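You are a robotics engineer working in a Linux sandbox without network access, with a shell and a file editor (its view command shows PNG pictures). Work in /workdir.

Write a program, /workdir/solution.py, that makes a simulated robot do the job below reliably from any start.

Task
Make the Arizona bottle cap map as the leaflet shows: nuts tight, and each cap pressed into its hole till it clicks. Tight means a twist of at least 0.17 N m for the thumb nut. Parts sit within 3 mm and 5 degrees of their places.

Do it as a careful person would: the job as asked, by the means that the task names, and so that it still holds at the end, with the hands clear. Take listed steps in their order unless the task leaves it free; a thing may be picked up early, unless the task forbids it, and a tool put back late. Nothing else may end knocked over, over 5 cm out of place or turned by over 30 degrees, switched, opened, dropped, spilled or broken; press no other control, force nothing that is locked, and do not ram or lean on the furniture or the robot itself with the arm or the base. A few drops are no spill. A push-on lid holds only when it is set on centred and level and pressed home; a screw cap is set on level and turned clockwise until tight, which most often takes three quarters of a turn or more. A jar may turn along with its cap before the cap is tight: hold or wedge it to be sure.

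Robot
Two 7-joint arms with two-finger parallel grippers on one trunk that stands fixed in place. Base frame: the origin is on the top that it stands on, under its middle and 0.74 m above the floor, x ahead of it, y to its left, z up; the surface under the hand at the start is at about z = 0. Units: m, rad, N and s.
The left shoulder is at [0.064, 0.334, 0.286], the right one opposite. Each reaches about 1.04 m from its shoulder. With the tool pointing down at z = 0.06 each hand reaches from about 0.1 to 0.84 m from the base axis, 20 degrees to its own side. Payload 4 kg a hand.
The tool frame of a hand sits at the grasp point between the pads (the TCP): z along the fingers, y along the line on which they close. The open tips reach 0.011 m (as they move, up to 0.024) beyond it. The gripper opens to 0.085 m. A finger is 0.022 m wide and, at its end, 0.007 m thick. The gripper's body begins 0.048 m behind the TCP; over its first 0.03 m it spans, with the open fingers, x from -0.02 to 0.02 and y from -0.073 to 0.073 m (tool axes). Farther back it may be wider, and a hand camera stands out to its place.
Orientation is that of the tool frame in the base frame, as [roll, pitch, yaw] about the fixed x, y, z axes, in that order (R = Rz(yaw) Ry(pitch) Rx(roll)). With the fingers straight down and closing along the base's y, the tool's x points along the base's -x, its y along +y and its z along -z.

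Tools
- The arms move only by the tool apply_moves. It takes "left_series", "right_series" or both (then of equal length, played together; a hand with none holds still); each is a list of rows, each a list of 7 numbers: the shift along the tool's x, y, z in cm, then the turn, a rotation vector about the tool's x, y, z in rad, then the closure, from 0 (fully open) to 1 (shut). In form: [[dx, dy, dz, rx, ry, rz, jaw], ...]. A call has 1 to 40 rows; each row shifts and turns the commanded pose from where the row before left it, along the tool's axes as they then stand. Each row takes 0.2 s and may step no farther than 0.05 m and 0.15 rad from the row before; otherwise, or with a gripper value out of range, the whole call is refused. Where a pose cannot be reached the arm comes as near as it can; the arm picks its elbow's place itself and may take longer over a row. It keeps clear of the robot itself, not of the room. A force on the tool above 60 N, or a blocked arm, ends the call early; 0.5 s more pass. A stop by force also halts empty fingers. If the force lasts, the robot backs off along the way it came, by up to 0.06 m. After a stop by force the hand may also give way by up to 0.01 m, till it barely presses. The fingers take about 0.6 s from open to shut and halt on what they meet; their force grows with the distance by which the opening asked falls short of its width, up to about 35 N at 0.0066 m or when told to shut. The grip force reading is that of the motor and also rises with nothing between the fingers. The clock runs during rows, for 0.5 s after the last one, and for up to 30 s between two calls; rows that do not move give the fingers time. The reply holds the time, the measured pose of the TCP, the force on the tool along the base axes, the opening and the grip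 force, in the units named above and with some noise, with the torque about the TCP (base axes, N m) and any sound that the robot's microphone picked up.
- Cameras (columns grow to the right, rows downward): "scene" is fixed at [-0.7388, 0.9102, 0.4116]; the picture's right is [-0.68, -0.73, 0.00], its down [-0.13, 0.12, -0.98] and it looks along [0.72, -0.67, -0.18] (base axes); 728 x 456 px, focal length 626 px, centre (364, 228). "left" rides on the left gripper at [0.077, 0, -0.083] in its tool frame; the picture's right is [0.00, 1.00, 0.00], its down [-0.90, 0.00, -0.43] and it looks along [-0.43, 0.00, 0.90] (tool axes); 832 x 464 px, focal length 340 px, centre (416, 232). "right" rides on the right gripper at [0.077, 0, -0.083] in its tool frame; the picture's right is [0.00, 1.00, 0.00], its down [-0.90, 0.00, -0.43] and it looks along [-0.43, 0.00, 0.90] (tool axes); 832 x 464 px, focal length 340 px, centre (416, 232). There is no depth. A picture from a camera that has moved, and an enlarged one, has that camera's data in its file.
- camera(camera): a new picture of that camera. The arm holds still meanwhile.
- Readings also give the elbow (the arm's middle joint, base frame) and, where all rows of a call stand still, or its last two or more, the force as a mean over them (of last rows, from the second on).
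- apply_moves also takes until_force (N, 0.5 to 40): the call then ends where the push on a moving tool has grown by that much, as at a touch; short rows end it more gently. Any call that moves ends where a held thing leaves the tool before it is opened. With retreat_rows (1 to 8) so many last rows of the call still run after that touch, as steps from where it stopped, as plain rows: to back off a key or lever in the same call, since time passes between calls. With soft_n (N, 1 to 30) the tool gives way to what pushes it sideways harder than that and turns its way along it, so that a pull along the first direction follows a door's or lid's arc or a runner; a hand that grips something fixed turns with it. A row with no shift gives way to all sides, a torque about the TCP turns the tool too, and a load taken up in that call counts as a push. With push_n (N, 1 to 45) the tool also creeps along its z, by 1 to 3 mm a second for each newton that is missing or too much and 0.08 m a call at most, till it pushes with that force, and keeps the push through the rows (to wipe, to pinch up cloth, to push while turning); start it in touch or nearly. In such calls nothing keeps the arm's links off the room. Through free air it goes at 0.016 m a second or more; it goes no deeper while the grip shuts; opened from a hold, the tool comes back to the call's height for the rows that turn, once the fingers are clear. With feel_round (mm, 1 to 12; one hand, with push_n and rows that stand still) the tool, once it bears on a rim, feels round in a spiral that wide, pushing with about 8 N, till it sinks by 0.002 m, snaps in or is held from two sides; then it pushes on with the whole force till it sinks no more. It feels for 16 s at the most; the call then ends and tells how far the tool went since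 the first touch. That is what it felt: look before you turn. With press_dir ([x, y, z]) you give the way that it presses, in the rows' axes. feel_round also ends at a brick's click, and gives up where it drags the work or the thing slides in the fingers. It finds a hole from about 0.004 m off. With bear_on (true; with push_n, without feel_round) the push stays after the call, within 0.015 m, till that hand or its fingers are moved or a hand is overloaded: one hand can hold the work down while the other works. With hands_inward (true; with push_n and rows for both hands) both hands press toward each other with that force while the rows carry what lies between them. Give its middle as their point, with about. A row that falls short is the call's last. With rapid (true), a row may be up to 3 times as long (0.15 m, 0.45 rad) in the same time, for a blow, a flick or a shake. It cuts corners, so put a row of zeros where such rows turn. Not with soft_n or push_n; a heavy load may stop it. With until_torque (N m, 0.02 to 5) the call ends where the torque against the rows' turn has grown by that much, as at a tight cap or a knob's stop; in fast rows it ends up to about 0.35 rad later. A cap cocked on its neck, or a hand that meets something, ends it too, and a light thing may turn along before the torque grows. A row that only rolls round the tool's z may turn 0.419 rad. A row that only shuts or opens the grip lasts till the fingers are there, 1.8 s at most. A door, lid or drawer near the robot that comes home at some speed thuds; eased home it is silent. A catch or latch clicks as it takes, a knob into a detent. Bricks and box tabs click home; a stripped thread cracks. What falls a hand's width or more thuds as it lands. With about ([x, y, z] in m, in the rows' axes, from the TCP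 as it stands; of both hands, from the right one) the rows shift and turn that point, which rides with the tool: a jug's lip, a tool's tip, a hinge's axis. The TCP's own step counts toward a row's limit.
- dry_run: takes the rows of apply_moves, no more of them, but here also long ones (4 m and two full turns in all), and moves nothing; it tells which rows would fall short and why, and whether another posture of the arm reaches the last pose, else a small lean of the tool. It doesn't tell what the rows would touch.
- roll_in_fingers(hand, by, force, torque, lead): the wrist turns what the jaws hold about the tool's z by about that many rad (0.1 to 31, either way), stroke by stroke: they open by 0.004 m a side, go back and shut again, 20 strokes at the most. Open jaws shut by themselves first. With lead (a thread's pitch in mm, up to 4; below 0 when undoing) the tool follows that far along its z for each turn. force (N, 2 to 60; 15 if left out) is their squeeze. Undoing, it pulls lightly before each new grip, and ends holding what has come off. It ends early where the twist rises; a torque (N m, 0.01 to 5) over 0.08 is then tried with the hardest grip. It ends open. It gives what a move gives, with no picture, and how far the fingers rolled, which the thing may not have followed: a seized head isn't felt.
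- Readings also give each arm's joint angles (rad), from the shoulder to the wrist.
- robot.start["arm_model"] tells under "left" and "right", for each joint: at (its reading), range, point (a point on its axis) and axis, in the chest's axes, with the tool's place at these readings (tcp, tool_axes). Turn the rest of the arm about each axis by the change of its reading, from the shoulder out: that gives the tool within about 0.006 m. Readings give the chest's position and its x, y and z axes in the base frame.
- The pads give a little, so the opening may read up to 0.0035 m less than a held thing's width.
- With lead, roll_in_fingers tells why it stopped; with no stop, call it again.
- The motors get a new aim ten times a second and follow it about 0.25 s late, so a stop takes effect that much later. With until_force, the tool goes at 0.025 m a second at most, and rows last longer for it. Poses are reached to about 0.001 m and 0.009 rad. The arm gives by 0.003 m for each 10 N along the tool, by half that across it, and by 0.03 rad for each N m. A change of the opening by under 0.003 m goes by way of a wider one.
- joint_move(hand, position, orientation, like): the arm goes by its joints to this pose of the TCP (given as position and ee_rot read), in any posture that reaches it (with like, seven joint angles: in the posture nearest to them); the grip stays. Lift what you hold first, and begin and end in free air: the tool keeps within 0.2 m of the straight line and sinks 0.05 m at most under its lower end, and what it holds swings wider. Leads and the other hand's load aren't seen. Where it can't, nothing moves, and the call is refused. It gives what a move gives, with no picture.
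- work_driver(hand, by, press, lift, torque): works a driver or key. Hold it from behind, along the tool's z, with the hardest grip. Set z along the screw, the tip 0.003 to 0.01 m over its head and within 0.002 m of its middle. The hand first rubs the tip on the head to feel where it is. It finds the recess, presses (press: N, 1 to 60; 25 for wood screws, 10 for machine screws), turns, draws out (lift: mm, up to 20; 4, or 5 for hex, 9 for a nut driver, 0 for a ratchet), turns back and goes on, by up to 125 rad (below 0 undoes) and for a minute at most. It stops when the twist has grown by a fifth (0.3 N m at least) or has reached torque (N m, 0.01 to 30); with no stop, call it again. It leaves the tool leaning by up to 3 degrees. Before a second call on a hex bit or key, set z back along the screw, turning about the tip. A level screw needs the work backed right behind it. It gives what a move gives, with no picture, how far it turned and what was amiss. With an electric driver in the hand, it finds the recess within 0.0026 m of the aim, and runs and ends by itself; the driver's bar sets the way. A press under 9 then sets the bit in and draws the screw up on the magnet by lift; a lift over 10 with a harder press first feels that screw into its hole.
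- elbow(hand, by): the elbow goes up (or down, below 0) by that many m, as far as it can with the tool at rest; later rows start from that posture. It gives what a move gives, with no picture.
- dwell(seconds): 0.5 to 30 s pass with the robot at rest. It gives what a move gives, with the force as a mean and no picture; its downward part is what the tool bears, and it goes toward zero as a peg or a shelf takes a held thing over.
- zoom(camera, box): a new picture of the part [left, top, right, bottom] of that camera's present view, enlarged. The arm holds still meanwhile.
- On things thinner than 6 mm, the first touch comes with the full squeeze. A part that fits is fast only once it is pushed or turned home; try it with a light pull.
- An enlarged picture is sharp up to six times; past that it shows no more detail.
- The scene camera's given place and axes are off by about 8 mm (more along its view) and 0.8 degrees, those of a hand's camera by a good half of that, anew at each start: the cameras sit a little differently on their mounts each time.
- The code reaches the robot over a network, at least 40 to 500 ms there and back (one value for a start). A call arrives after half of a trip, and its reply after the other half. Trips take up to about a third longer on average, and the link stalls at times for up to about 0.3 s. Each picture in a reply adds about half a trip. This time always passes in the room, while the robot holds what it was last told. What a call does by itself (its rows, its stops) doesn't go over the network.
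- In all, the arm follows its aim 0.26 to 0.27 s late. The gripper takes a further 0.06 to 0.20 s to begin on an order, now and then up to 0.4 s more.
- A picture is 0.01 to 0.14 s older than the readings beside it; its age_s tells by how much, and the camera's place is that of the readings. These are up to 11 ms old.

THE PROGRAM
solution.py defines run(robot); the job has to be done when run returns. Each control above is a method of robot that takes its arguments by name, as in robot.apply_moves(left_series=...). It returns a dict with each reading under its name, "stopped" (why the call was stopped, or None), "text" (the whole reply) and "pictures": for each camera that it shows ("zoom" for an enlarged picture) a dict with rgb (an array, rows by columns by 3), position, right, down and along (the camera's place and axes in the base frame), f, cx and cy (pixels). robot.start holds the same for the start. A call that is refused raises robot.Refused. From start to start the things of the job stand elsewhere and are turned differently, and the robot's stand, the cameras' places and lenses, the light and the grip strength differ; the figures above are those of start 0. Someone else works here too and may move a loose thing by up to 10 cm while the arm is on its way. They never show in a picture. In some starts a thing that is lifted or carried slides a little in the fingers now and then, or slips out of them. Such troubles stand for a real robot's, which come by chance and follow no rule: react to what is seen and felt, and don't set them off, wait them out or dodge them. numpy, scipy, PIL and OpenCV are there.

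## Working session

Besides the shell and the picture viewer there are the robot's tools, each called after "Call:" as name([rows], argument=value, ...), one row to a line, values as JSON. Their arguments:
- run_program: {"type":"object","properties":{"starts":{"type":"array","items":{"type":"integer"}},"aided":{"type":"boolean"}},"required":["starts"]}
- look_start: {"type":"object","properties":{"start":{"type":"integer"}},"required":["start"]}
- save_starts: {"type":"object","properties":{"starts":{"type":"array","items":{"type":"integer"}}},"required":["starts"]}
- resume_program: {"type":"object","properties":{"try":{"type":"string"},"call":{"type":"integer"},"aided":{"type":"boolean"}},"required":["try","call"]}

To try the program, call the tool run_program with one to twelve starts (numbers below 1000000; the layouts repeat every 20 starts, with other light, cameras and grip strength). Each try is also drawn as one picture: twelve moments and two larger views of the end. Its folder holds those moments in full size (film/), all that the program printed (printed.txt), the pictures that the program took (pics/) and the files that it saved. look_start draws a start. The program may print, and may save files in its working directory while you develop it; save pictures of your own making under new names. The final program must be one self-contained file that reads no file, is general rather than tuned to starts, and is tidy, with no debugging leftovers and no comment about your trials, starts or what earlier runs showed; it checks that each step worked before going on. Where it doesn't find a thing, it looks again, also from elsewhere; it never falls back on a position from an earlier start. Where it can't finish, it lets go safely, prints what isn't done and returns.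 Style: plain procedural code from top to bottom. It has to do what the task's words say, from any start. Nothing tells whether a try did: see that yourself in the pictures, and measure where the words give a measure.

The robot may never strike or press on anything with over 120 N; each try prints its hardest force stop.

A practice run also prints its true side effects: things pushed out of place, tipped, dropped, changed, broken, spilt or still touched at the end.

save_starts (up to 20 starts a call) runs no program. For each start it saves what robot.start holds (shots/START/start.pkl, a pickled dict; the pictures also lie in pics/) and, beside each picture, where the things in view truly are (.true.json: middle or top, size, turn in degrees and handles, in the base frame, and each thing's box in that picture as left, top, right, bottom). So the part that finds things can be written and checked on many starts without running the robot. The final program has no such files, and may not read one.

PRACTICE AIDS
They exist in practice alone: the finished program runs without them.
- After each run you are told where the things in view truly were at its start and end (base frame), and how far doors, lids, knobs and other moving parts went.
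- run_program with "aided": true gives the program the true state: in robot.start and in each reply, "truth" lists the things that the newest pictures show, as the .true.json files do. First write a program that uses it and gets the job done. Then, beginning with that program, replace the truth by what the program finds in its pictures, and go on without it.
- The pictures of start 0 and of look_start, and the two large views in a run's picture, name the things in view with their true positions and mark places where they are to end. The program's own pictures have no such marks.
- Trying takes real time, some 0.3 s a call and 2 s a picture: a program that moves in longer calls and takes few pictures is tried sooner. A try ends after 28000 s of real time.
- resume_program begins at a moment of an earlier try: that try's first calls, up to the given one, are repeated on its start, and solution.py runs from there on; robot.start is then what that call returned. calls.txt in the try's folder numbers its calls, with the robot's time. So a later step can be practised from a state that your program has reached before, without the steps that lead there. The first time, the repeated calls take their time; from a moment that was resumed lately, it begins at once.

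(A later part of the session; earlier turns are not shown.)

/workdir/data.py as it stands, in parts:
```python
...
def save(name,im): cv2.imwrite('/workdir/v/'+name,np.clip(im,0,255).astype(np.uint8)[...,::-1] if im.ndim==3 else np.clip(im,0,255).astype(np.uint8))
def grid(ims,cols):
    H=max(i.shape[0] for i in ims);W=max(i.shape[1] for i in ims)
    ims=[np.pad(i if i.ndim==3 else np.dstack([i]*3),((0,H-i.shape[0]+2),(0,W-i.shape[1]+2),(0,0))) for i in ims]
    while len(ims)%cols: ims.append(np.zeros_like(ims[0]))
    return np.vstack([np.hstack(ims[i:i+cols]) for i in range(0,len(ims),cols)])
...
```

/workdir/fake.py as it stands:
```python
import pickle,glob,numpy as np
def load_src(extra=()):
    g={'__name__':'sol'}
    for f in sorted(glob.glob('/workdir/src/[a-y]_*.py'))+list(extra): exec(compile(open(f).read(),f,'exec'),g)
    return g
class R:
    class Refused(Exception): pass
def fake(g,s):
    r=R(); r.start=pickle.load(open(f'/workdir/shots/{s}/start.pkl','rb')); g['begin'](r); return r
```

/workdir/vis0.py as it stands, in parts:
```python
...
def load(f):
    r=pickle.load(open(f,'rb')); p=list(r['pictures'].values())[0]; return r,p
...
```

```bash
cd /workdir && cat >> data.py <<'E'
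_M={}
def meta(d):
    if d not in _M:
        f=open(f'/workdir/runs/{d}/meta.pk','rb');_M[d]={}
        while True:
            try: m=pickle.load(f);_M[d][m[0]]=m
            except EOFError: break
    return _M[d]
def pic(d,n):
    return cv2.imread(glob.glob(f'/workdir/runs/{d}/pics/{n:03d}_*.png')[0])[...,::-1].copy()
def at(g,d,n):
    """restore the world as it was at picture n; returns the view"""
    _,h,p,st,tr=meta(d)[n];fake(g,int(d.split('start')[-1])%20);import copy;g['world'].update(copy.deepcopy(st));g['TRUTH']=tr
    return g['as_view'](h,dict(p,rgb=pic(d,n)),st['reply'][h+'_gripper_width'])
E
cat > pv.py <<'E'
import sys
from data import *
cols=int(sys.argv[1]);f=float(sys.argv[2]);ims=[]
for a in sys.argv[3:]:
    if 'start' in a: d=a;continue
    im=cv2.resize(pic(d,int(a)),None,fx=f,fy=f,interpolation=cv2.INTER_AREA); cv2.putText(im,d[4:].replace('start','s')+' '+a,(3,12),0,0.45,(0,255,0),1); ims.append(im)
save('a.png',grid(ims,cols))
E
python3 pv.py 4 .5 026_start3 574 577 716 482x 2>/dev/null; python3 pv.py 4 .5 026_start3 477 485 574 577 026_start5 160 026_start12 40 026_start17 103 110 159 161; grep '^15[012] ' runs/026_start5/moves.txt
```

```text
151 302.9 j r 2 p [0.539, -0.201, 0.2527] F [0.0, 0.4, -0.6] M [-0.01, -0.04, 0.02] w 0.0179 g 21.0 j [-0.16, 0.5, -0.06, 1.6, -0.68, 1.19, -1.09]  
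152 305.2 j r 2 p [0.4685, -0.0509, 0.1929] F [-4.8, 6.3, -2.9] M [-0.48, -0.29, 0.14] w 0.0000 g 17.6 j [0.3, 0.77, -0.04, 1.25, -0.42, 1.49, -0.74] stopped (right hand): the held thing left the tool; the commanded pose is now the measured one ['heard: thud']Traceback (most recent call last):
  File "/workdir/pv.py", line 6, in <module>
    im=cv2.resize(pic(d,int(a)),None,fx=f,fy=f,interpolation=cv2.INTER_AREA); cv2.putText(im,d[4:].replace('start','s')+' '+a,(3,12),0,0.45,(0,255,0),1); ims.append(im)
                  ~~~^^^^^^^^^^
  File "/workdir/data.py", line 45, in pic
    return cv2.imread(glob.glob(f'/workdir/runs/{d}/pics/{n:03d}_*.png')[0])[...,::-1].copy()
                      ~~~~~~~~~~~~~~~~~~~~~~~~~~~~~~~~~~~~~~~~~~~~~~~~~~^^^
IndexError: list index out of range
```

View /workdir/v/a.png

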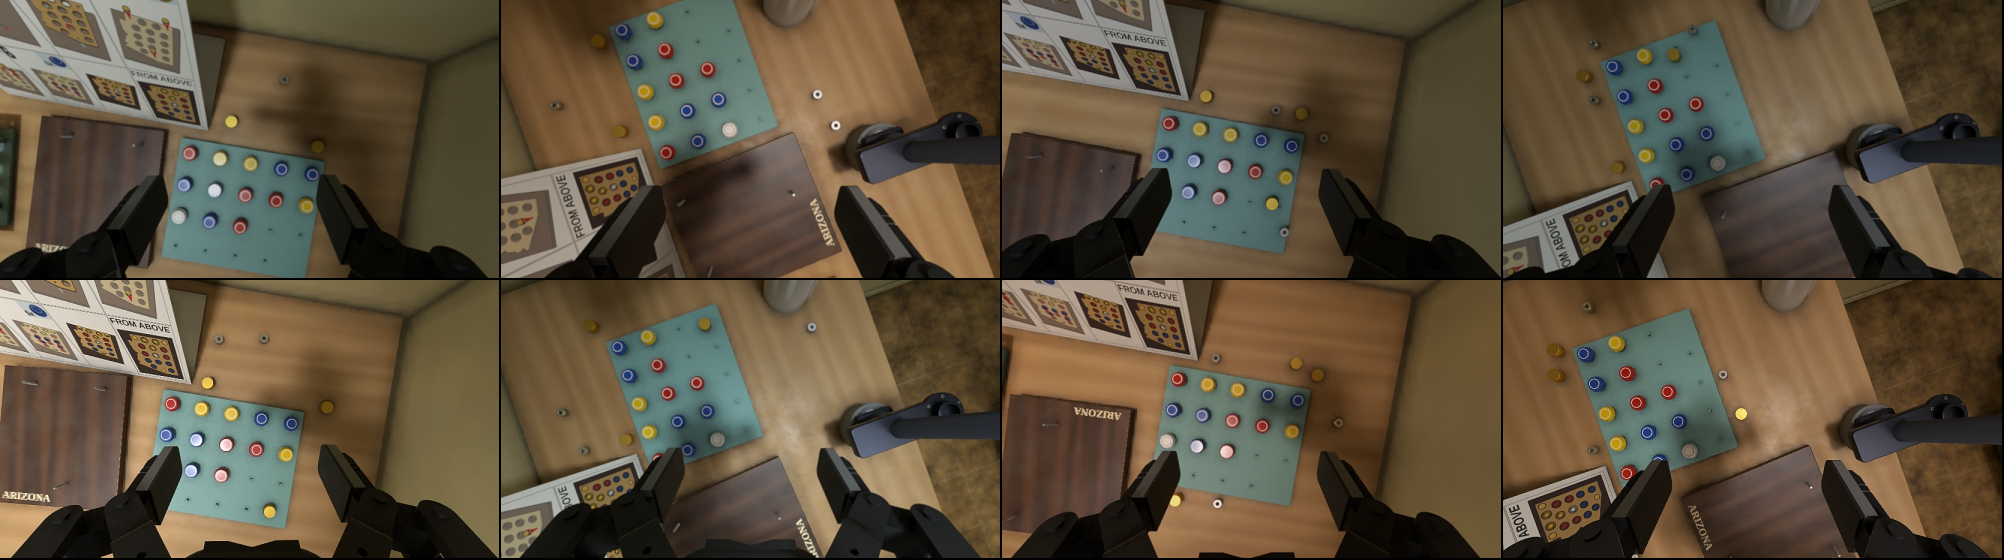

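```bash
cd /workdir; ls; wc -l src/*; ls runs | tail -20; ls runs/026_start3 | head; ls runs/026_start3/pics | head; head -30 runs/026_start3/calls.txt; cat dev2.py; cat data.py
```

```text
__pycache__
cal1.py
cal2.py
data.py
dev.py
dev2.py
e1.py
e10.py
e2.py
e3.py
e4.py
e5.py
e6.py
e7.py
e8.py
e8lib.py
e9.py
ed.py
fake.py
lg.sh
lib0.py
lv.sh
m1.py
m2.py
m3.py
m4.py
mk.sh
mont.py
mounts.pkl
o1.txt
o2.txt
old
pics
pv.py
runs
scenes.pkl
sh.py
shots
solution.py
src
st5.py
start0
summ.py
t1.py
t10.py
t11.py
t12.py
t13.py
t14.py
t15.py
t16.py
t17.py
t18.py
t19.py
t2.py
t20.py
t3.py
t4.py
t5.py
t6.py
t7.py
t8.py
t9.py
und.py
v
vis0.py
x5L.npy
   86 src/a_head.py
  202 src/b_kin.py
  144 src/c_move.py
  133 src/d_cam.py
  102 src/e_edges.py
   89 src/e_fit.py
   64 src/f_calib.py
   44 src/g_room.py
  130 src/h_parts.py
  139 src/i_boards.py
  111 src/j_stock.py
  136 src/k_plan.py
  128 src/l_hold.py
  201 src/m_steps.py
   17 src/y_begin.py
   43 src/z_main.py
 1769 total
015_start5
016_start5
017_start5
018_start5
019_start5
020_start5
021_start5
022_start5
023_start5
024_start0
024_start10
024_start12
024_start17
024_start6
024_start8
025_start0
026_start12
026_start17
026_start3
026_start5
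calls.txt
film
film.png
log.txt
meta.pk
moves.txt
pics
printed.txt
solution.py
000_left.json
000_left.png
000_right.json
000_right.png
000_scene.json
000_scene.png
008_left.json
008_left.png
011_left.json
011_left.png
1 1.9 s apply_moves
2 3.6 s apply_moves
3 5.1 s joint_move
4 8.4 s joint_move
5 10.3 s joint_move
6 10.5 s camera
7 21.7 s joint_move
8 21.8 s camera
9 28.6 s joint_move
10 28.8 s camera
11 32.6 s joint_move
12 41.2 s joint_move
13 41.3 s camera
14 50.7 s joint_move
15 50.9 s camera
16 65.8 s joint_move
17 66.0 s camera
18 73.4 s joint_move
19 73.6 s camera
20 75.9 s joint_move
21 76.1 s camera
22 88.1 s joint_move
23 88.3 s camera
24 94.3 s joint_move
25 99.4 s joint_move
26 101.0 s joint_move
27 101.1 s camera
28 107.3 s joint_move
29 107.5 s camera
30 119.7 s joint_move

# ======== dev logging (not part of the final program)
import pickle,builtins,functools,time,traceback,copy
np.set_printoptions(precision=4,suppress=True,linewidth=200)
LOG=open('log.txt','w');DEV={'n':0,'depth':0,'meta':{}}
def log(*a): builtins.print('%4d %6.1f '%(DEV['n'],world['reply']['clock'])+'. '*DEV['depth']+' '.join(map(str,a)),file=LOG,flush=True)
def print(*a): log('PRINT',*a); builtins.print(*a)
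def brief(x):
    if isinstance(x,dict):
        if 'rgb' in x: return 'V%d'%x['picture'].get('n',0)
        if 'above' in x: return 'plan(%s %.2f lean %.0f side %.0f tcp %s%s)'%(x['hand'],x['cost'],np.degrees(np.arcsin(x['tool'][2,0])),np.degrees(np.arctan2(x['tool'][1,0],x['tool'][0,0])),x['tcp'],' INDIRECT'*(x.get('direct') is False))
        if 'kind' in x: return '%s(%s%s %.2f)'%(x.get('name',x['kind']),x['centre'],'' if x['axis'][2]>.9999 else x['axis'].round(2),x.get('score',0))
        if 'turn' in x: return 'held(%s %s ax %s)'%(x['name'],x['centre'],x['turn'][:,2].round(3))
        return '{}'
    if isinstance(x,np.ndarray): return str(x) if x.size<8 else ('z'+str(x[:,2].round(3)) if x.shape==(3,3) else 'A%d'%len(x))
    if isinstance(x,(list,tuple)): return '['+','.join(map(brief,x))+']' if len(x)<6 else 'L%d'%len(x)
    if isinstance(x,(float,np.floating)): return '%.4f'%x
    return '' if callable(x) else str(x)
def traced(name,enter=False,after=None):
    f=globals()[name]
    def w(*a,**k):
        if enter: log('>',name,*map(brief,a))
        DEV['depth']+=enter
        try: r=f(*a,**k)
        finally: DEV['depth']-=enter
        if not enter or r is not None or after: log('<' if enter else '=',name,*([] if enter else map(brief,a)),'->',brief(r),after() if after else '')
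        return r
    globals()[name]=w
for _n in 'survey calibrate inspect locate_map locate_cutout fit_spacer fit_cutout_on_studs fit_nut fit_cap set_down back_off screw_down take_cutout overview'.split(): traced(_n,True)
traced('refit_held',False,lambda:brief(world['held']))
traced('fit_mount',False,lambda:world['mount'])
traced('find_room',False,lambda:(world['leaflet'],world['side wall'],world['back wall']))
traced('find_stud',False,lambda:world['map'])
traced('list_caps',False,lambda:Counter(p['name'] for p in world['loose']))
for _n in 'identify best_grip plan_set_down plan_roll plan_cutout pick lower lower_cutout touch seen_on_seat fit_board fit_cutout'.split(): traced(_n)
class Counting:
    def __init__(s,r): s.r=r; s.start=r.start; s.Refused=r.Refused
    def __getattr__(s,name):
        def w(**k):
            DEV['n']+=1; r=getattr(s.r,name)(**k)
            for p in r.get('pictures',{}).values():
                p['n']=DEV['n']; h=k.get('camera')
                if h:
                    st={a:b for a,b in world.items() if a not in('robot','random','reply')}; st['reply']={a:b for a,b in world['reply'].items() if a not in('pictures','truth')}
                    META.write(pickle.dumps((DEV['n'],h,{a:b for a,b in p.items() if a!='rgb'},st,r.get('truth')))); META.flush()
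            if name in('apply_moves','joint_move','roll_in_fingers'):
                h=k.get('hand') or('left' if 'left_series' in k else 'right'); rows=k.get(h+'_series',[0,0]); heard=[l for l in r['text'].split('\n') if 'heard' in l]
                CALLS.write('%d %.1f %s %s %d p %s F %s M %s w %.4f g %.1f j %s %s %s\n'%(DEV['n'],r['clock'],name[0],h[0],len(rows),r[h+'_position'],r[h+'_contact_force'],r[h+'_moment'],r[h+'_gripper_width'],r[h+'_grasp_force'],np.round(r[h+'_joint angles'],2).tolist(),r['stopped'] or '',heard or ''));CALLS.flush()
                if heard or (r['stopped'] and 'as much as was asked' not in r['stopped']) or 'until_torque' in k or (len(rows)==1 and r[h+'_grasp_force']>3 and r[h+'_gripper_width']>.005 and not np.any(rows[0][:6])):
                    log('  !',h[0],'z',r[h+'_position'][2],'F',r[h+'_contact_force'],'Mz',r[h+'_moment'][2],'w',r[h+'_gripper_width'],'g',r[h+'_grasp_force'],(r['stopped'] or '')[:110],heard or '')
            return r
        return w
META=open('meta.pk','wb');CALLS=open('moves.txt','w');_run=run
def run(robot):
    t0=time.time()
    try: _run(Counting(robot))
    except Exception: log('CRASH',traceback.format_exc()); builtins.print(traceback.format_exc()[-600:])
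    log('END real %.0f cpu %.0f'%(time.time()-t0,time.process_time()))
from fake import *
import json,cv2
np.set_printoptions(precision=4,suppress=True,linewidth=170)
def rdir(s): return f'/workdir/runs/{"010" if s<10 else "011"}_start{s}'
def views(g,s,d=None,pat='sv*.pkl'):
    return [g['as_view'](**pickle.load(open(f,'rb'))) for f in sorted(glob.glob((d or rdir(s))+'/'+pat))]
def truth(s):
    seen={}
    for f in glob.glob(f'/workdir/shots/{s}/pics/*.true.json'):
        for t in json.load(open(f))['things']: seen[(t['name'],tuple(t['centre']))]=t
    T=list(seen.values())
    extra={0:[(0.052,-0.069,0.006),(0.065,-0.139,0.006)],16:[(0.215,-0.274,0.006)]}.get(s,[])
    return T+[dict(name='spacer',centre=list(c),yaw=0,tilt=0) for c in extra]
def save(name,im): cv2.imwrite('/workdir/v/'+name,np.clip(im,0,255).astype(np.uint8)[...,::-1] if im.ndim==3 else np.clip(im,0,255).astype(np.uint8))
def grid(ims,cols):
    H=max(i.shape[0] for i in ims);W=max(i.shape[1] for i in ims)
    ims=[np.pad(i if i.ndim==3 else np.dstack([i]*3),((0,H-i.shape[0]+2),(0,W-i.shape[1]+2),(0,0))) for i in ims]
    while len(ims)%cols: ims.append(np.zeros_like(ims[0]))
    return np.vstack([np.hstack(ims[i:i+cols]) for i in range(0,len(ims),cols)])
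def ortho(g,v,x0,x1,y0,y1,res,z):
    X,Y=np.meshgrid(np.arange(x1,x0,-res),np.arange(y1,y0,-res),indexing='ij')
    uv=(g['project'](v,np.stack([X,Y,np.full_like(X,z)],-1))-0.5).astype(np.float32)
    return cv2.remap(v['rgb'],uv[...,0],uv[...,1],cv2.INTER_LINEAR)
def ready(g,s):
    fake(g,s); g['world']['mount'].update(pickle.load(open('/workdir/mounts.pkl','rb'))[s]); return views(g,s)
def scene(g,s):
    fake(g,s); g['world'].update(pickle.load(open('/workdir/scenes.pkl','rb'))[s]); return views(g,s)
def run_world(g,d):
    s=int(d.split('start')[-1]); fake(g,s); g['world'].update(pickle.load(open(d+'/W.pk','rb'))); return s
def V1(g,d,n): return g['as_view'](**pickle.load(open(f'{d}/{n}.pkl','rb')))
def draw(g,v,outline,c,R,im=None,col=(0,255,0)):
    im=np.ascontiguousarray(v['rgb'].clip(0,255).astype(np.uint8)) if im is None else im
    P,_=outline((v['at']-c)@R)
    for u in g['project'](v,c+P@R.T)-0.5: cv2.circle(im,tuple(int(x) for x in np.round(np.clip(u,-9999,9999)*16)),16,col,-1,cv2.LINE_AA,4)
    return im
_M={}
def meta(d):
    if d not in _M:
        f=open(f'/workdir/runs/{d}/meta.pk','rb');_M[d]={}
        while True:
            try: m=pickle.load(f);_M[d][m[0]]=m
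            except EOFError: break
    return _M[d]
def pic(d,n):
    return cv2.imread(glob.glob(f'/workdir/runs/{d}/pics/{n:03d}_*.png')[0])[...,::-1].copy()
def at(g,d,n):
    """restore the world as it was at picture n; returns the view"""
    _,h,p,st,tr=meta(d)[n];fake(g,int(d.split('start')[-1])%20);import copy;g['world'].update(copy.deepcopy(st));g['TRUTH']=tr
    return g['as_view'](h,dict(p,rgb=pic(d,n)),st['reply'][h+'_gripper_width'])
```

```bash
cd /workdir; cat src/a_head.py src/b_kin.py src/c_move.py src/d_cam.py
```

```text
"""Assemble the Arizona bottle cap map: spacers, cutout, thumb nuts, then the caps."""
from collections import Counter

import cv2
import numpy as np
from scipy.optimize import least_squares
from scipy.spatial.transform import Rotation

HANDS = ("right", "left")
UP = np.array([0.0, 0.0, 1.0])

# The hand.
FULL_OPEN = 0.085
LENS = np.array([0.077, 0.0, -0.083])
LENS_TILT = 0.445
LENS_AXES = np.array([[0, 1, 0], [-np.cos(LENS_TILT), 0, -np.sin(LENS_TILT)], [-np.sin(LENS_TILT), 0, np.cos(LENS_TILT)]])
WRIST_LENGTH = 0.31
REST = {"right": np.array([0.0, -0.6, 0.0, 1.45, 0.0, 1.8, 1.57]),
        "left": np.array([-0.25, -0.6, 0.0, 1.45, 0.0, 1.8, 1.57])}
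OVERVIEW = (("left", (0.33, 0.24, 0.43), 200), ("left", (0.40, 0.10, 0.45), -10), ("left", (0.22, -0.10, 0.43), -110),
            ("right", (0.43, -0.24, 0.43), 10), ("right", (0.34, -0.22, 0.43), 170))

# The kit. Places on the map are (east, north) from the middle of the cutout.
SIZE = {"spacer": (0.009, 0.012), "nut": (0.0125, 0.015), "cap": (0.0155, 0.0063)}
RING_RADIUS = 0.0093
PROFILES = {"spacer": ((3.8, -6), (8.5, -6), (9, -5.5), (9, 5.5), (8.5, 6), (3.8, 6)),
            "nut": ((3.5, -7.5), (11.5, -7.5), (12.4, -6.5), (12.4, 6.5), (11.5, 7.5)),
            "cap": ((13, -3.1), (15.5, -3.1), (13.4, 2.3), (12.6, 3.1), (9.9, 3.1), (8.75, 3.1))}
PLAQUE_HALF = np.array([0.125, 0.140])
PLAQUE_TOP = 0.020
STUD_TOP = 0.047
TRAY_HALF = np.array([0.123, 0.150])
TRAY_TOP = 0.010
PEG_TOP = 0.0181
PEG_RADIUS = 0.012
CAP_TOP_ON_PEG = 0.0243
CUTOUT_HALF = np.array([0.101, 0.120])
CUTOUT_THICKNESS = 0.006
CUTOUT_TOP_ON_REST = 0.044
MAP_TOP = PLAQUE_TOP + SIZE["spacer"][1] + CUTOUT_THICKNESS
STUDS = np.array([(-56.1, 101.0), (82.8, 101.0), (21.9, -96.0)]) / 1000
HOLES = np.array([(-13.05, 96.6), (39.8, 96.7), (-40.05, 55.8), (13.4, 55.85), (66.8, 55.85),
                  (-40.0, 8.95), (13.4, 9.0), (66.85, 9.05), (-40.1, -35.9), (13.35, -35.9),
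                  (66.85, -35.9), (-24.1, -75.9), (69.0, -86.0)]) / 1000
HOLE_RIMS = ((0.0165, 0.0), (0.0134, -0.0019))
MAP_ON_PLAQUE = np.array([-0.0015, 0.0056])
HOLE_COLOURS = ("yellow", "yellow", "red", "yellow", "red", "red", "white", "red",
                "blue", "blue", "blue", "blue", "blue")
OUTLINE = np.array([(-74.5, 120), (101, 120), (101, -120), (30.2, -120), (-101, -71), (-98.2, -61.2),
                    (-91, -59.7), (-89.1, -52), (-97.1, -47), (-98.1, -33.2), (-91.1, -24), (-88.1, -4.1),
                    (-78.4, 5.1), (-86.9, 13.9), (-95.1, 30.5), (-94.2, 38.7), (-97, 56.9), (-98.9, 81.2),
                    (-86.9, 82.8), (-80.9, 78.4), (-74.5, 86)]) / 1000
LETTERING = ((-0.11, -0.13), (-0.012, -0.114))
SEAT_HEIGHT = {"spacer": 0.026, "nut": 0.0455, "cap": 0.039}
THREAD_PITCH = 0.001
TONES = {"spacer": (0.2, 0.08), "nut": (0.85, 0.2), "white": (0.03, 0.02), "red": (0.2, 1.25),
         "yellow": (1.9, 0.18), "blue": (-0.6, -0.42)}
AREA = ((0.0, -0.6), (0.7, 0.7))
LEAFLET_HALF = 0.213
LEAFLET_HEIGHT = 0.265
LEAFLET_LEAN = 0.155
LEAFLET_DEPTH = 0.195

# How the parts are handled.
HOVER = 0.06
SIDES = np.arange(24) * np.pi / 12
LEANS = np.radians([0, -8, 8, -15, 15, -22, 22, -30, 30, 40, 50, 60])
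TIPS_ABOVE_FOOT = {"spacer": 0.0025, "nut": 0.0045, "cap": 0.0029}
LEAN_RANGE = np.radians([-40, 62])
HOLE_PAIRS = ((5, 6), (6, 9))
TIGHT = 0.27
CUTOUT = ("cutout", 0)
STEPS = ([("spacer", place) for place in range(3)] + [CUTOUT] + [("nut", place) for place in range(3)]
         + [(name, place) for place, name in enumerate(HOLE_COLOURS)])

world = {}


class Trouble(Exception):
    """A step went wrong, and may be tried again."""


class Missing(Trouble):
    """A part is nowhere to be found."""


# ---------------------------------------------------------------- geometry

def unit(v):
    return v / np.maximum(np.linalg.norm(v, axis=-1, keepdims=True), 1e-12)


def wrap(angle):
    return (angle + np.pi) % (2 * np.pi) - np.pi


def heading(angle):
    angle = np.asarray(angle, float)
    return np.stack([np.cos(angle), np.sin(angle), np.zeros_like(angle)], -1)


def turned(points, angle):
    c, s = np.cos(angle), np.sin(angle)
    return np.asarray(points) @ np.array([[c, s], [-s, c]])


def placed(pose, points, z=None):
    """Points of a flat thing with pose (x, y, yaw), in the base frame."""
    flat = turned(points, pose[2]) + pose[:2]
    return flat if z is None else np.concatenate([flat, np.full(flat.shape[:-1] + (1,), z)], -1)


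def tool_axes(side, lean=0.0):
    """Fingers down with the camera toward azimuth side, leaned about the closing line."""
    side, lean = np.broadcast_arrays(np.asarray(side, float), np.asarray(lean, float))
    out = heading(side)
    c, s = np.cos(lean)[..., None], np.sin(lean)[..., None]
    return np.stack([c * out + s * UP, heading(side - np.pi / 2), s * out - c * UP], -1)


def tip_reach(opening):
    """How far the finger tips stand beyond the TCP."""
    return float(np.interp(opening, [0, 0.017, 0.026, 0.034, 0.051, 0.068, 0.085],
                           [0.0241, 0.0243, 0.0239, 0.0232, 0.0208, 0.0168, 0.0108]))


# ---------------------------------------------------------------- arm model

def forward(hand, joints):
    """Joint points, joint axes, TCP and tool axes for an array of postures."""
    model = world["robot"].start["arm_model"][hand]
    joints = np.atleast_2d(joints)
    turn = np.tile(np.eye(3), (len(joints), 1, 1))
    shift = np.tile(np.array(world["robot"].start["chest position"], float), (len(joints), 1))
    points, axes = [], []
    for i in range(7):
        point, axis = np.array(model["point"][i]), unit(np.array(model["axis"][i]))
        points.append(turn @ point + shift)
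        axes.append(turn @ axis)
        step = Rotation.from_rotvec(np.outer(joints[:, i] - model["at"][i], axis)).as_matrix()
        turn = turn @ step
        shift = points[-1] - turn @ point
    tool = Rotation.from_matrix(np.array(model["tool_axes"]).T).as_matrix()
    return np.stack(points, 1), np.stack(axes, 1), turn @ np.array(model["tcp"]) + shift, turn @ tool


def postures(hand, tcp, tool, swing):
    """Elbow-up postures for tool poses, with the third joint at swing, and how well each suits the arm."""
    points, axes, _, _ = forward(hand, np.zeros(7))
    reach = tcp - WRIST_LENGTH * tool[:, :, 2] - points[0, 1]
    ahead = np.cross(axes[0, 1], UP)
    joints = np.tile([0.0, 0.5, 0.0, 1.7, 0.0, 0.9, 0.0], (len(tcp), 1))
    joints[:, 0] = np.sign(axes[0, 0, 2]) * wrap(np.arctan2(reach[:, 1], reach[:, 0]) - np.arctan2(ahead[1], ahead[0]))
    joints[:, 2] = swing
    _, axes, _, now = forward(hand, joints)
    roll = np.arctan2((tool[:, :, 0] * now[:, :, 1]).sum(1), (tool[:, :, 0] * now[:, :, 0]).sum(1))
    joints[:, 6] = roll * np.sign((axes[:, 6] * now[:, :, 2]).sum(1))
    free = [0, 1, 3, 4, 5, 6]
    for _ in range(22):
        points, axes, at, now = forward(hand, joints)
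        error = np.hstack([tcp - at, 0.25 * Rotation.from_matrix(tool @ now.transpose(0, 2, 1)).as_rotvec()])
        slope = np.concatenate([np.cross(axes, at[:, None] - points), 0.25 * axes], 2)[:, free]
        step = np.linalg.solve(slope @ slope.transpose(0, 2, 1) + 1e-4 * np.eye(6), slope @ error[..., None])[..., 0]
        joints[:, free] += step / np.maximum(1, np.abs(step).max(1, keepdims=True) / 0.4)
    joints = wrap(joints)
    limits = np.array(world["robot"].start["arm_model"][hand]["range"])
    spare = np.minimum(joints - limits[:, 0], limits[:, 1] - joints) - [0.1, 0.1, 0.1, 0.05, 0.15, 0.08, 0.15]
    good = (np.linalg.norm(error, axis=1) < 0.001) & (spare.min(1) > 0) & (joints[:, 3] > 0.35)
    awkward = (np.maximum(0, 0.25 - spare).sum(1) * 2 + 2 * np.maximum(0, 0.5 - np.abs(joints[:, 5]))
               + np.maximum(0, 0.8 - joints[:, 3]) + 0.4 * np.abs(joints[:, 2]) + 0.15 * np.abs(joints[:, 4]))
    return joints, np.where(good, awkward, np.inf)


def hand_balls(opening):
    """Balls (x, y, z, radius) in the tool frame that cover the hand above its finger pads."""
    balls = [(0, 0, z, 0.040) for z in (-0.115, -0.15, -0.19, -0.23)]
    balls += [(0, 0, -0.07, 0.028), (-0.036, 0, -0.092, 0.024), (-0.036, 0, -0.112, 0.024),
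              (0.082, 0, -0.100, 0.022), (0.05, 0, -0.118, 0.012)]
    balls += [(0.058, y, -0.152, 0.024) for y in (-0.028, 0, 0.028)]
    knuckle = tip_reach(opening) - 0.048
    for sign in (-1, 1):
        balls += [(0, sign * (opening / 2 + 0.014), knuckle, 0.019),
                  (0, sign * (0.034 + opening / 4), knuckle - 0.024, 0.020),
                  (0, sign * (0.046 + opening / 8), knuckle - 0.048, 0.020)]
    return np.array(balls, float)


def finger_balls(opening):
    """Balls in the tool frame that cover the two fingers."""
    tip = tip_reach(opening)
    rows = [(0.0035, 0.0035, 0.0036), (0.006, 0.013, 0.006), (0.007, 0.026, 0.008)]
    return np.array([(x * (0.011 - radius), sign * (opening / 2 + out), tip - back, radius)
                     for sign in (-1, 1) for out, back, radius in rows for x in (-1, 0, 1)])


def carried(balls, tcp, tool):
    """Centres of tool-frame balls for an array of tool poses."""
    return tcp[:, None] + balls[:, :3] @ tool.transpose(0, 2, 1)


def arm_balls(hand, joints):
    """Centres and radii of balls over the links from the upper arm to the wrist, with the tool pose."""
    points, _, tcp, tool = forward(hand, joints)
    shoulder, elbow, wrist = points[:, 1], points[:, 3], points[:, 5]
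    centres = [shoulder + t * (elbow - shoulder) for t in (0.2, 0.4, 0.6, 0.8, 1)]
    centres += [elbow + t * (wrist - elbow) for t in (0.25, 0.5, 0.75, 1)] + [wrist + 0.045 * tool[:, :, 2]]
    radii = [0.062, 0.056, 0.056, 0.062, 0.072, 0.06, 0.05, 0.05, 0.058, 0.05]
    return np.stack(centres, 1), np.array(radii), tcp, tool


# ---------------------------------------------------------------- clearance

def from_segment(points, a, b):
    a, b = np.array(a, float), np.array(b, float)
    t = np.clip((points - a) @ (b - a) / ((b - a) @ (b - a)), 0, 1)
    return np.linalg.norm(points - a - t[..., None] * (b - a), axis=-1)


def outside(*gaps):
    gaps = np.stack(np.broadcast_arrays(*gaps))
    return np.linalg.norm(np.maximum(gaps, 0), axis=0) + np.minimum(gaps.max(0), 0)


def from_block(points, pose, half, top):
    local = np.abs(turned(points[..., :2] - pose[:2], -pose[2])) - half
    return outside(local[..., 0], local[..., 1], points[..., 2] - top)


def from_post(points, at, radius, top):
    return outside(np.linalg.norm(points[..., :2] - at[:2], axis=-1) - radius, points[..., 2] - top)


def from_room(points):
    """Distance from the walls with their shelf and sill, the leaflet and the robot's mast."""
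    x, y, z = points[..., 0], points[..., 1], points[..., 2]
    back, side = world["back wall"] - x, y - world["side wall"]
    foot, half = world["leaflet"]
    local = turned(points[..., :2] - foot[:2], -foot[2])
    face = (z * LEAFLET_LEAN - local[..., 0] * LEAFLET_HEIGHT) / np.hypot(LEAFLET_LEAN, LEAFLET_HEIGHT)
    wedge = np.maximum.reduce([face, z - LEAFLET_HEIGHT, local[..., 0] - LEAFLET_DEPTH])
    return np.minimum.reduce([
        back, side, outside(back - 0.225, 0.79 - z), outside(side - 0.04, 0.58 - back, 0.49 - z, z - 0.54),
        outside(wedge, np.abs(local[..., 1]) - half),
        from_segment(points, (-0.012, 0, 0.1), (-0.19, 0, 0.8)) - 0.024,
        from_block(points, np.array([-0.025, 0, 0]), np.array([0.1, 0.035]), 0.125),
        from_post(points, np.zeros(2), 0.05, 0.08)])


def from_kit(points, but=None):
    """Distance from the table and what lies on it, leaving out one part."""
    gaps = [points[..., 2]]
    gaps += [from_block(points, *block) for block in world["blocks"].values()]
    gaps += [from_post(points, *post) for posts in world["posts"].values() for post in posts]
    for part in world["loose"]:
        if part is not but:
            radius, height = SIZE[part["kind"]]
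            lying = np.sqrt(max(0, 1 - part["axis"][2] ** 2))
            top = part["centre"][2] + radius * lying + height / 2 * abs(part["axis"][2])
            gaps.append(from_post(points, part["centre"], radius + 0.003 * lying, top))
    return np.minimum.reduce(gaps)


def clearance(hand, joints, opening, other_joints):
    """For each posture, the least gap between the arm, fingers aside, and everything else."""
    links, link_radii, tcp, tool = arm_balls(hand, joints)
    balls = hand_balls(opening)
    centres = np.concatenate([links, carried(balls, tcp, tool)], 1)
    radii = np.concatenate([link_radii, balls[:, 3]])
    gaps = from_room(centres)
    gaps[:, len(link_radii):] = np.minimum(gaps[:, len(link_radii):], from_kit(centres[:, len(link_radii):]) + 0.006)
    theirs, their_radii, their_tcp, their_tool = arm_balls(other_hand(hand), other_joints)
    their_hand = their_tcp[0] - np.outer([0.0, 0.08, 0.15, 0.22], their_tool[0, :, 2])
    for centre, radius in zip([*theirs[0], *their_hand], [*their_radii, 0.06, 0.1, 0.085, 0.045]):
        gaps = np.minimum(gaps, np.linalg.norm(centres - centre, axis=-1) - radius - 0.01)
    for name in HANDS:
        base = world["bases"][name]
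        column = np.minimum(from_post(centres, base, 0.05, 0.28),
                            np.linalg.norm(centres - [*base, 0.285], axis=-1) - 0.075)
        first = 7 if name == hand else 0
        gaps[:, first:] = np.minimum(gaps, column)[:, first:]
    return (gaps - radii).min(1)


def finger_clearance(tcp, tool, balls, but=None):
    centres = carried(balls, tcp, tool)
    return (np.minimum(from_room(centres), from_kit(centres, but)) - balls[:, 3]).min(1)


# ---------------------------------------------------------------- moving

def other_hand(hand):
    return HANDS[1 - HANDS.index(hand)]


def reading(hand, name):
    return world["reply"][hand + "_" + name]


def joints_of(hand):
    return np.array(reading(hand, "joint angles"), float)


def pose_of(hand):
    return np.array(reading(hand, "position")), Rotation.from_euler("xyz", reading(hand, "ee_rot")).as_matrix()


def is_empty(hand):
    return reading(hand, "gripper_width") < world["asked opening"][hand] + 0.0012


def call(control, **arguments):
    """Use a control that moves, keep its readings, and notice a click or a part that slips out."""
    try:
        reply = world["reply"] = getattr(world["robot"], control)(**arguments)
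    except world["robot"].Refused as refusal:
        raise Trouble(f"{control} was refused: {refusal}") from None
    world["clicked"] |= "snap" in reply["text"]
    held = world["held"]
    if held and (is_empty(held["hand"]) or "left the tool" in (reply["stopped"] or "")):
        world["held"] = None
        world["lost at"].append(pose_of(held["hand"])[0])
        raise Trouble(f"the {held['name']} slipped out of the {held['hand']} hand")
    return reply


def play(hand, steps, **options):
    """Run rows of (shift in m, turn in rad), both in the tool's axes, at the present grip."""
    closure = float(np.clip(1 - world["asked opening"][hand] / FULL_OPEN, 0, 1))
    rows = [[*(100 * float(v) for v in step[:3]), *(float(v) for v in step[3:]), closure] for step in steps]
    return call("apply_moves", **{hand + "_series": rows}, **options)


def set_jaws(hand, opening):
    world["asked opening"][hand] = opening
    return play(hand, np.zeros((1, 6)))


def slide(hand, tcp, tool=None, step=0.03, **options):
    """Move the tool along a straight line."""
    at, axes = pose_of(hand)
    turn = np.zeros(3) if tool is None else Rotation.from_matrix(axes.T @ tool).as_rotvec()
    count = int(np.clip(np.ceil(max(np.linalg.norm(tcp - at) / step, np.linalg.norm(turn) / 0.12)), 1, 40))
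    steps = []
    for _ in range(count):
        steps.append([*(axes.T @ (tcp - at) / count), *(turn / count)])
        axes = axes @ Rotation.from_rotvec(turn / count).as_matrix()
    return play(hand, steps, **options)


def lift(hand, height, step=0.02):
    return slide(hand, pose_of(hand)[0] + height * UP, step=step)


def settle(hand, tcp, tool):
    """Slide to a pose, and correct what the arm leaves over."""
    for _ in range(4):
        if slide(hand, tcp, tool)["stopped"]:
            raise Trouble(f"the {hand} hand met something")
        at, axes = pose_of(hand)
        if np.linalg.norm(at - tcp) < 0.0004 and Rotation.from_matrix(axes.T @ tool).magnitude() < 0.005:
            return


def way_is_free(hand, start, goal, margin):
    """Whether the joints can go straight from one posture to the other."""
    t = np.linspace(0, 1, 8 + int(16 * np.abs(goal - start).max()))[:, None]
    joints = start + t * (goal - start)
    _, _, tcp, tool = forward(hand, joints)
    opening = reading(hand, "gripper_width")
    load = world["held"]["balls"] if world["held"] and world["held"]["hand"] == hand else []
    gaps = np.minimum(clearance(hand, joints, opening, joints_of(other_hand(hand))),
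                      finger_clearance(tcp, tool, np.vstack([finger_balls(opening), *load])))
    wanted = np.interp(t[:, 0], [0, 0.3, 0.7, 1], [min(gaps[0], margin), margin, margin, min(gaps[-1], margin)]) - 0.004
    stray = from_segment(tcp, tcp[0], tcp[-1] + 1e-6).max()
    return (gaps >= wanted).all() and stray < 0.17 and tcp[:, 2].min() > min(tcp[0, 2], tcp[-1, 2]) - 0.035


def detours(hand, start, goal, spread):
    """Free postures around the straight way between two others, the nearest first."""
    random = world["random"]
    vias = start + np.clip(random.uniform(-0.3, 1.3, (300, 1)), 0, 1) * (goal - start)
    change = spread * random.uniform([-0.7, -0.7, -0.2, -0.7, 0, 0, 0], [0.7, 0.15, 0.2, 0.5, 0, 0, 0], (300, 7))
    change[:, 5] = -change[:, 1] - change[:, 3]
    vias += change * random.uniform(0.1, 1, (300, 1))
    vias[::2, 6] = random.choice([start[6], goal[6]], 150)
    limits = np.array(world["robot"].start["arm_model"][hand]["range"])
    vias = vias[((vias > limits[:, 0] + 0.05) & (vias < limits[:, 1] - 0.05)).all(1) & (vias[:, 3] > 0.35)]
    vias = vias[clearance(hand, vias, reading(hand, "gripper_width"), joints_of(other_hand(hand))) > 0.02]
    return vias[np.argsort(np.linalg.norm(vias - start, axis=1) + np.linalg.norm(vias - goal, axis=1))]


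def route(hand, goal):
    """Postures that lead to the goal, by way of one or two others where the straight way is not free."""
    start = joints_of(hand)
    for margin, spread in ((0.018, 1), (0.009, 1.4)):
        if way_is_free(hand, start, goal, margin):
            return [goal]
        firsts, lasts = [], []
        for via in detours(hand, start, goal, spread):
            first, last = way_is_free(hand, start, via, margin), way_is_free(hand, via, goal, margin)
            if first and last:
                return [via, goal]
            firsts += [via] * int(first)
            lasts += [via] * int(last)
        for first in firsts[::max(1, len(firsts) // 15)]:
            for last in lasts[::max(1, len(lasts) // 15)]:
                if way_is_free(hand, first, last, margin):
                    return [first, last, goal]
    raise Trouble(f"no free way for the {hand} arm")


def travel(hand, goal):
    """Go to a posture by the joints, clear of everything known."""
    for posture in route(hand, goal):
        _, _, tcp, tool = forward(hand, posture)
        reply = call("joint_move", hand=hand, position=tcp[0].tolist(), like=posture.tolist(),
                     orientation=Rotation.from_matrix(tool[0]).as_euler("xyz").tolist())
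        if reply["stopped"] or np.linalg.norm(pose_of(hand)[0] - tcp[0]) > 0.02:
            raise Trouble(f"the {hand} arm was stopped on its way: {reply['stopped']}")


def at_rest(hand):
    return np.abs(joints_of(hand) - REST[hand])[:6].max() < 0.1


def make_room(hand):
    """Take the other arm out of the way of this one."""
    other = other_hand(hand)
    if not at_rest(other):
        travel(other, np.append(REST[other][:6], joints_of(other)[6]))


# ---------------------------------------------------------------- cameras

def mounted(picture, mount):
    """The camera of a picture, corrected by how it truly sits on its mount."""
    given = Rotation.from_matrix(np.array([picture["right"], picture["down"], picture["along"]]).T).as_matrix()
    return {"at": np.array(picture["position"]) + given @ mount[:3],
            "axes": given @ Rotation.from_rotvec(mount[3:]).as_matrix(),
            "f": picture["f"], "centre": np.array([picture["cx"], picture["cy"]])}


def tool_of(picture):
    """The pose of the tool when its camera took a picture."""
    tool = np.array([picture["right"], picture["down"], picture["along"]]).T @ LENS_AXES
    return np.array(picture["position"]) - tool @ LENS, tool


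def as_view(hand, picture, opening):
    view = mounted(picture, world["mount"][hand])
    view.update(hand=hand, picture=picture, opening=opening, rgb=picture["rgb"].astype(np.float32))
    return view


def project(view, points):
    local = (np.asarray(points) - view["at"]) @ view["axes"]
    return local[..., :2] / np.maximum(local[..., 2:], 1e-3) * view["f"] + view["centre"]


def on_level(view, pixels, z):
    """Where the rays through pixels meet the level plane at z."""
    flat = (np.asarray(pixels, float) - view["centre"]) / view["f"]
    rays = np.concatenate([flat, np.ones_like(flat[..., :1])], -1) @ view["axes"].T
    return view["at"] + rays * (z - view["at"][2]) / rays[..., 2:]


def present_view(hand):
    """The hand's camera as it stands now, without taking a picture."""
    tcp, tool = pose_of(hand)
    right, down, along = LENS_AXES @ tool.T
    picture = dict(world["robot"].start["pictures"][hand], position=tcp + tool @ LENS, right=right, down=down, along=along)
    return as_view(hand, picture, reading(hand, "gripper_width"))


def in_tool_frame(view):
    tcp, tool = pose_of(view["hand"])
    return dict(view, at=(view["at"] - tcp) @ tool, axes=tool.T @ view["axes"], free=unblocked(view))


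def snap(hand, target=None, width=0.06):
    """A picture of the hand's camera; with a target, enlarged to show that width around it."""
    if target is None:
        picture = world["robot"].camera(camera=hand)["pictures"][hand]
    else:
        view = present_view(hand)
        size = np.array(view["rgb"].shape[1::-1], float)
        half = size / 2 * np.clip(width * view["f"] / ((target - view["at"]) @ view["axes"][:, 2]) / size[1], 0.17, 1)
        middle = np.clip(project(view, target), half, size - half)
        box = [*(middle - half).tolist(), *(middle + half).tolist()]
        picture = world["robot"].zoom(camera=hand, box=box)["pictures"]["zoom"]
    return as_view(hand, picture, reading(hand, "gripper_width"))


def look_from(hand, lens, sides, leans=(LENS_TILT,)):
    """Take the camera to a place, with the first side and lean that the arm can take there."""
    side, lean = (v.ravel() for v in np.meshgrid(sides, leans))
    tools = tool_axes(side, lean)
    joints, awkward = postures(hand, np.asarray(lens) - tools @ LENS, tools, 0.0)
    fits = np.isfinite(awkward) & (clearance(hand, joints, reading(hand, "gripper_width"), REST[other_hand(hand)]) > 0.015)
    if not fits.any():
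        raise Trouble(f"the {hand} camera cannot get to {np.round(lens, 2)}")
    travel(hand, joints[fits.argmax()])


def hidden(lens, points):
    """Whether the room or the robot's stand lies between a lens and points."""
    blocked = False
    for t in np.linspace(0, 0.85, 12) ** 1.5:
        way = points + t * (lens - points)
        gaps = [from_room(way)] + [from_post(way, base, 0.05, 0.36) for base in world["bases"].values()]
        blocked = blocked | (np.minimum.reduce(gaps) < 0.004)
    return blocked


def plan_look(hand, target, distance, sides=SIDES, leans=(0.0, 0.22, LENS_TILT, 0.8)):
    """The cheapest posture in which the camera faces a target, and its cost."""
    side, lean, scale = (v.ravel() for v in np.meshgrid(sides, leans, (1, 1.3)))
    tool = tool_axes(side, lean)
    lens = target - (distance * scale)[:, None] * (tool @ LENS_AXES[2])
    tcp, opening = lens - tool @ LENS, reading(hand, "gripper_width")
    joints, cost = postures(hand, tcp, tool, 0.0)
    gaps = np.minimum(clearance(hand, joints, opening, REST[other_hand(hand)]), finger_clearance(tcp, tool, finger_balls(opening)))
    cost += 0.15 * np.abs(joints - joints_of(hand)).max(1) + 2 * (scale - 1) + 30 * np.maximum(0, 0.03 - gaps)
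    cost[(gaps < 0.012) | hidden(lens, target + 0.01 * UP)] = np.inf
    return joints[cost.argmin()], cost.min()


def look_at(target, distance, hands=HANDS, **choices):
    """Bring a camera to face a target, and tell whose it is."""
    plans = {hand: plan_look(hand, target, distance, **choices) for hand in hands}
    hand = min(hands, key=lambda name: plans[name][1] + 0.5 * (not at_rest(other_hand(name))))
    if np.isinf(plans[hand][1]):
        raise Trouble(f"no camera can be brought to look at {np.round(target, 2)}")
    make_room(hand)
    travel(hand, plans[hand][0])
    return hand



def watcher(target):
    """The hand whose camera already has a good sight of a place, if any."""
    for hand in HANDS:
        view = present_view(hand)
        way = view["at"] - target
        if (np.linalg.norm(way) < 0.36 and unit(way)[2] > 0.8 and not hidden(view["at"], target + 0.01 * UP)
                and in_sight(view, target + 0.025 * heading(SIDES)).all()):
            return hand
    return None


def close_up(target, width=0.08):
    return snap(watcher(target) or look_at(target, 0.26), target, width)


def overview():
    """Pictures of the whole work area."""
    views = []
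    for hand, lens, side in OVERVIEW:
        make_room(hand)
        look_from(hand, lens, np.radians(side + np.array([0, 20, -20, 45, -45])))
        if world["asked opening"][hand] < FULL_OPEN:
            set_jaws(hand, FULL_OPEN)
        views.append(snap(hand))
    return views
```

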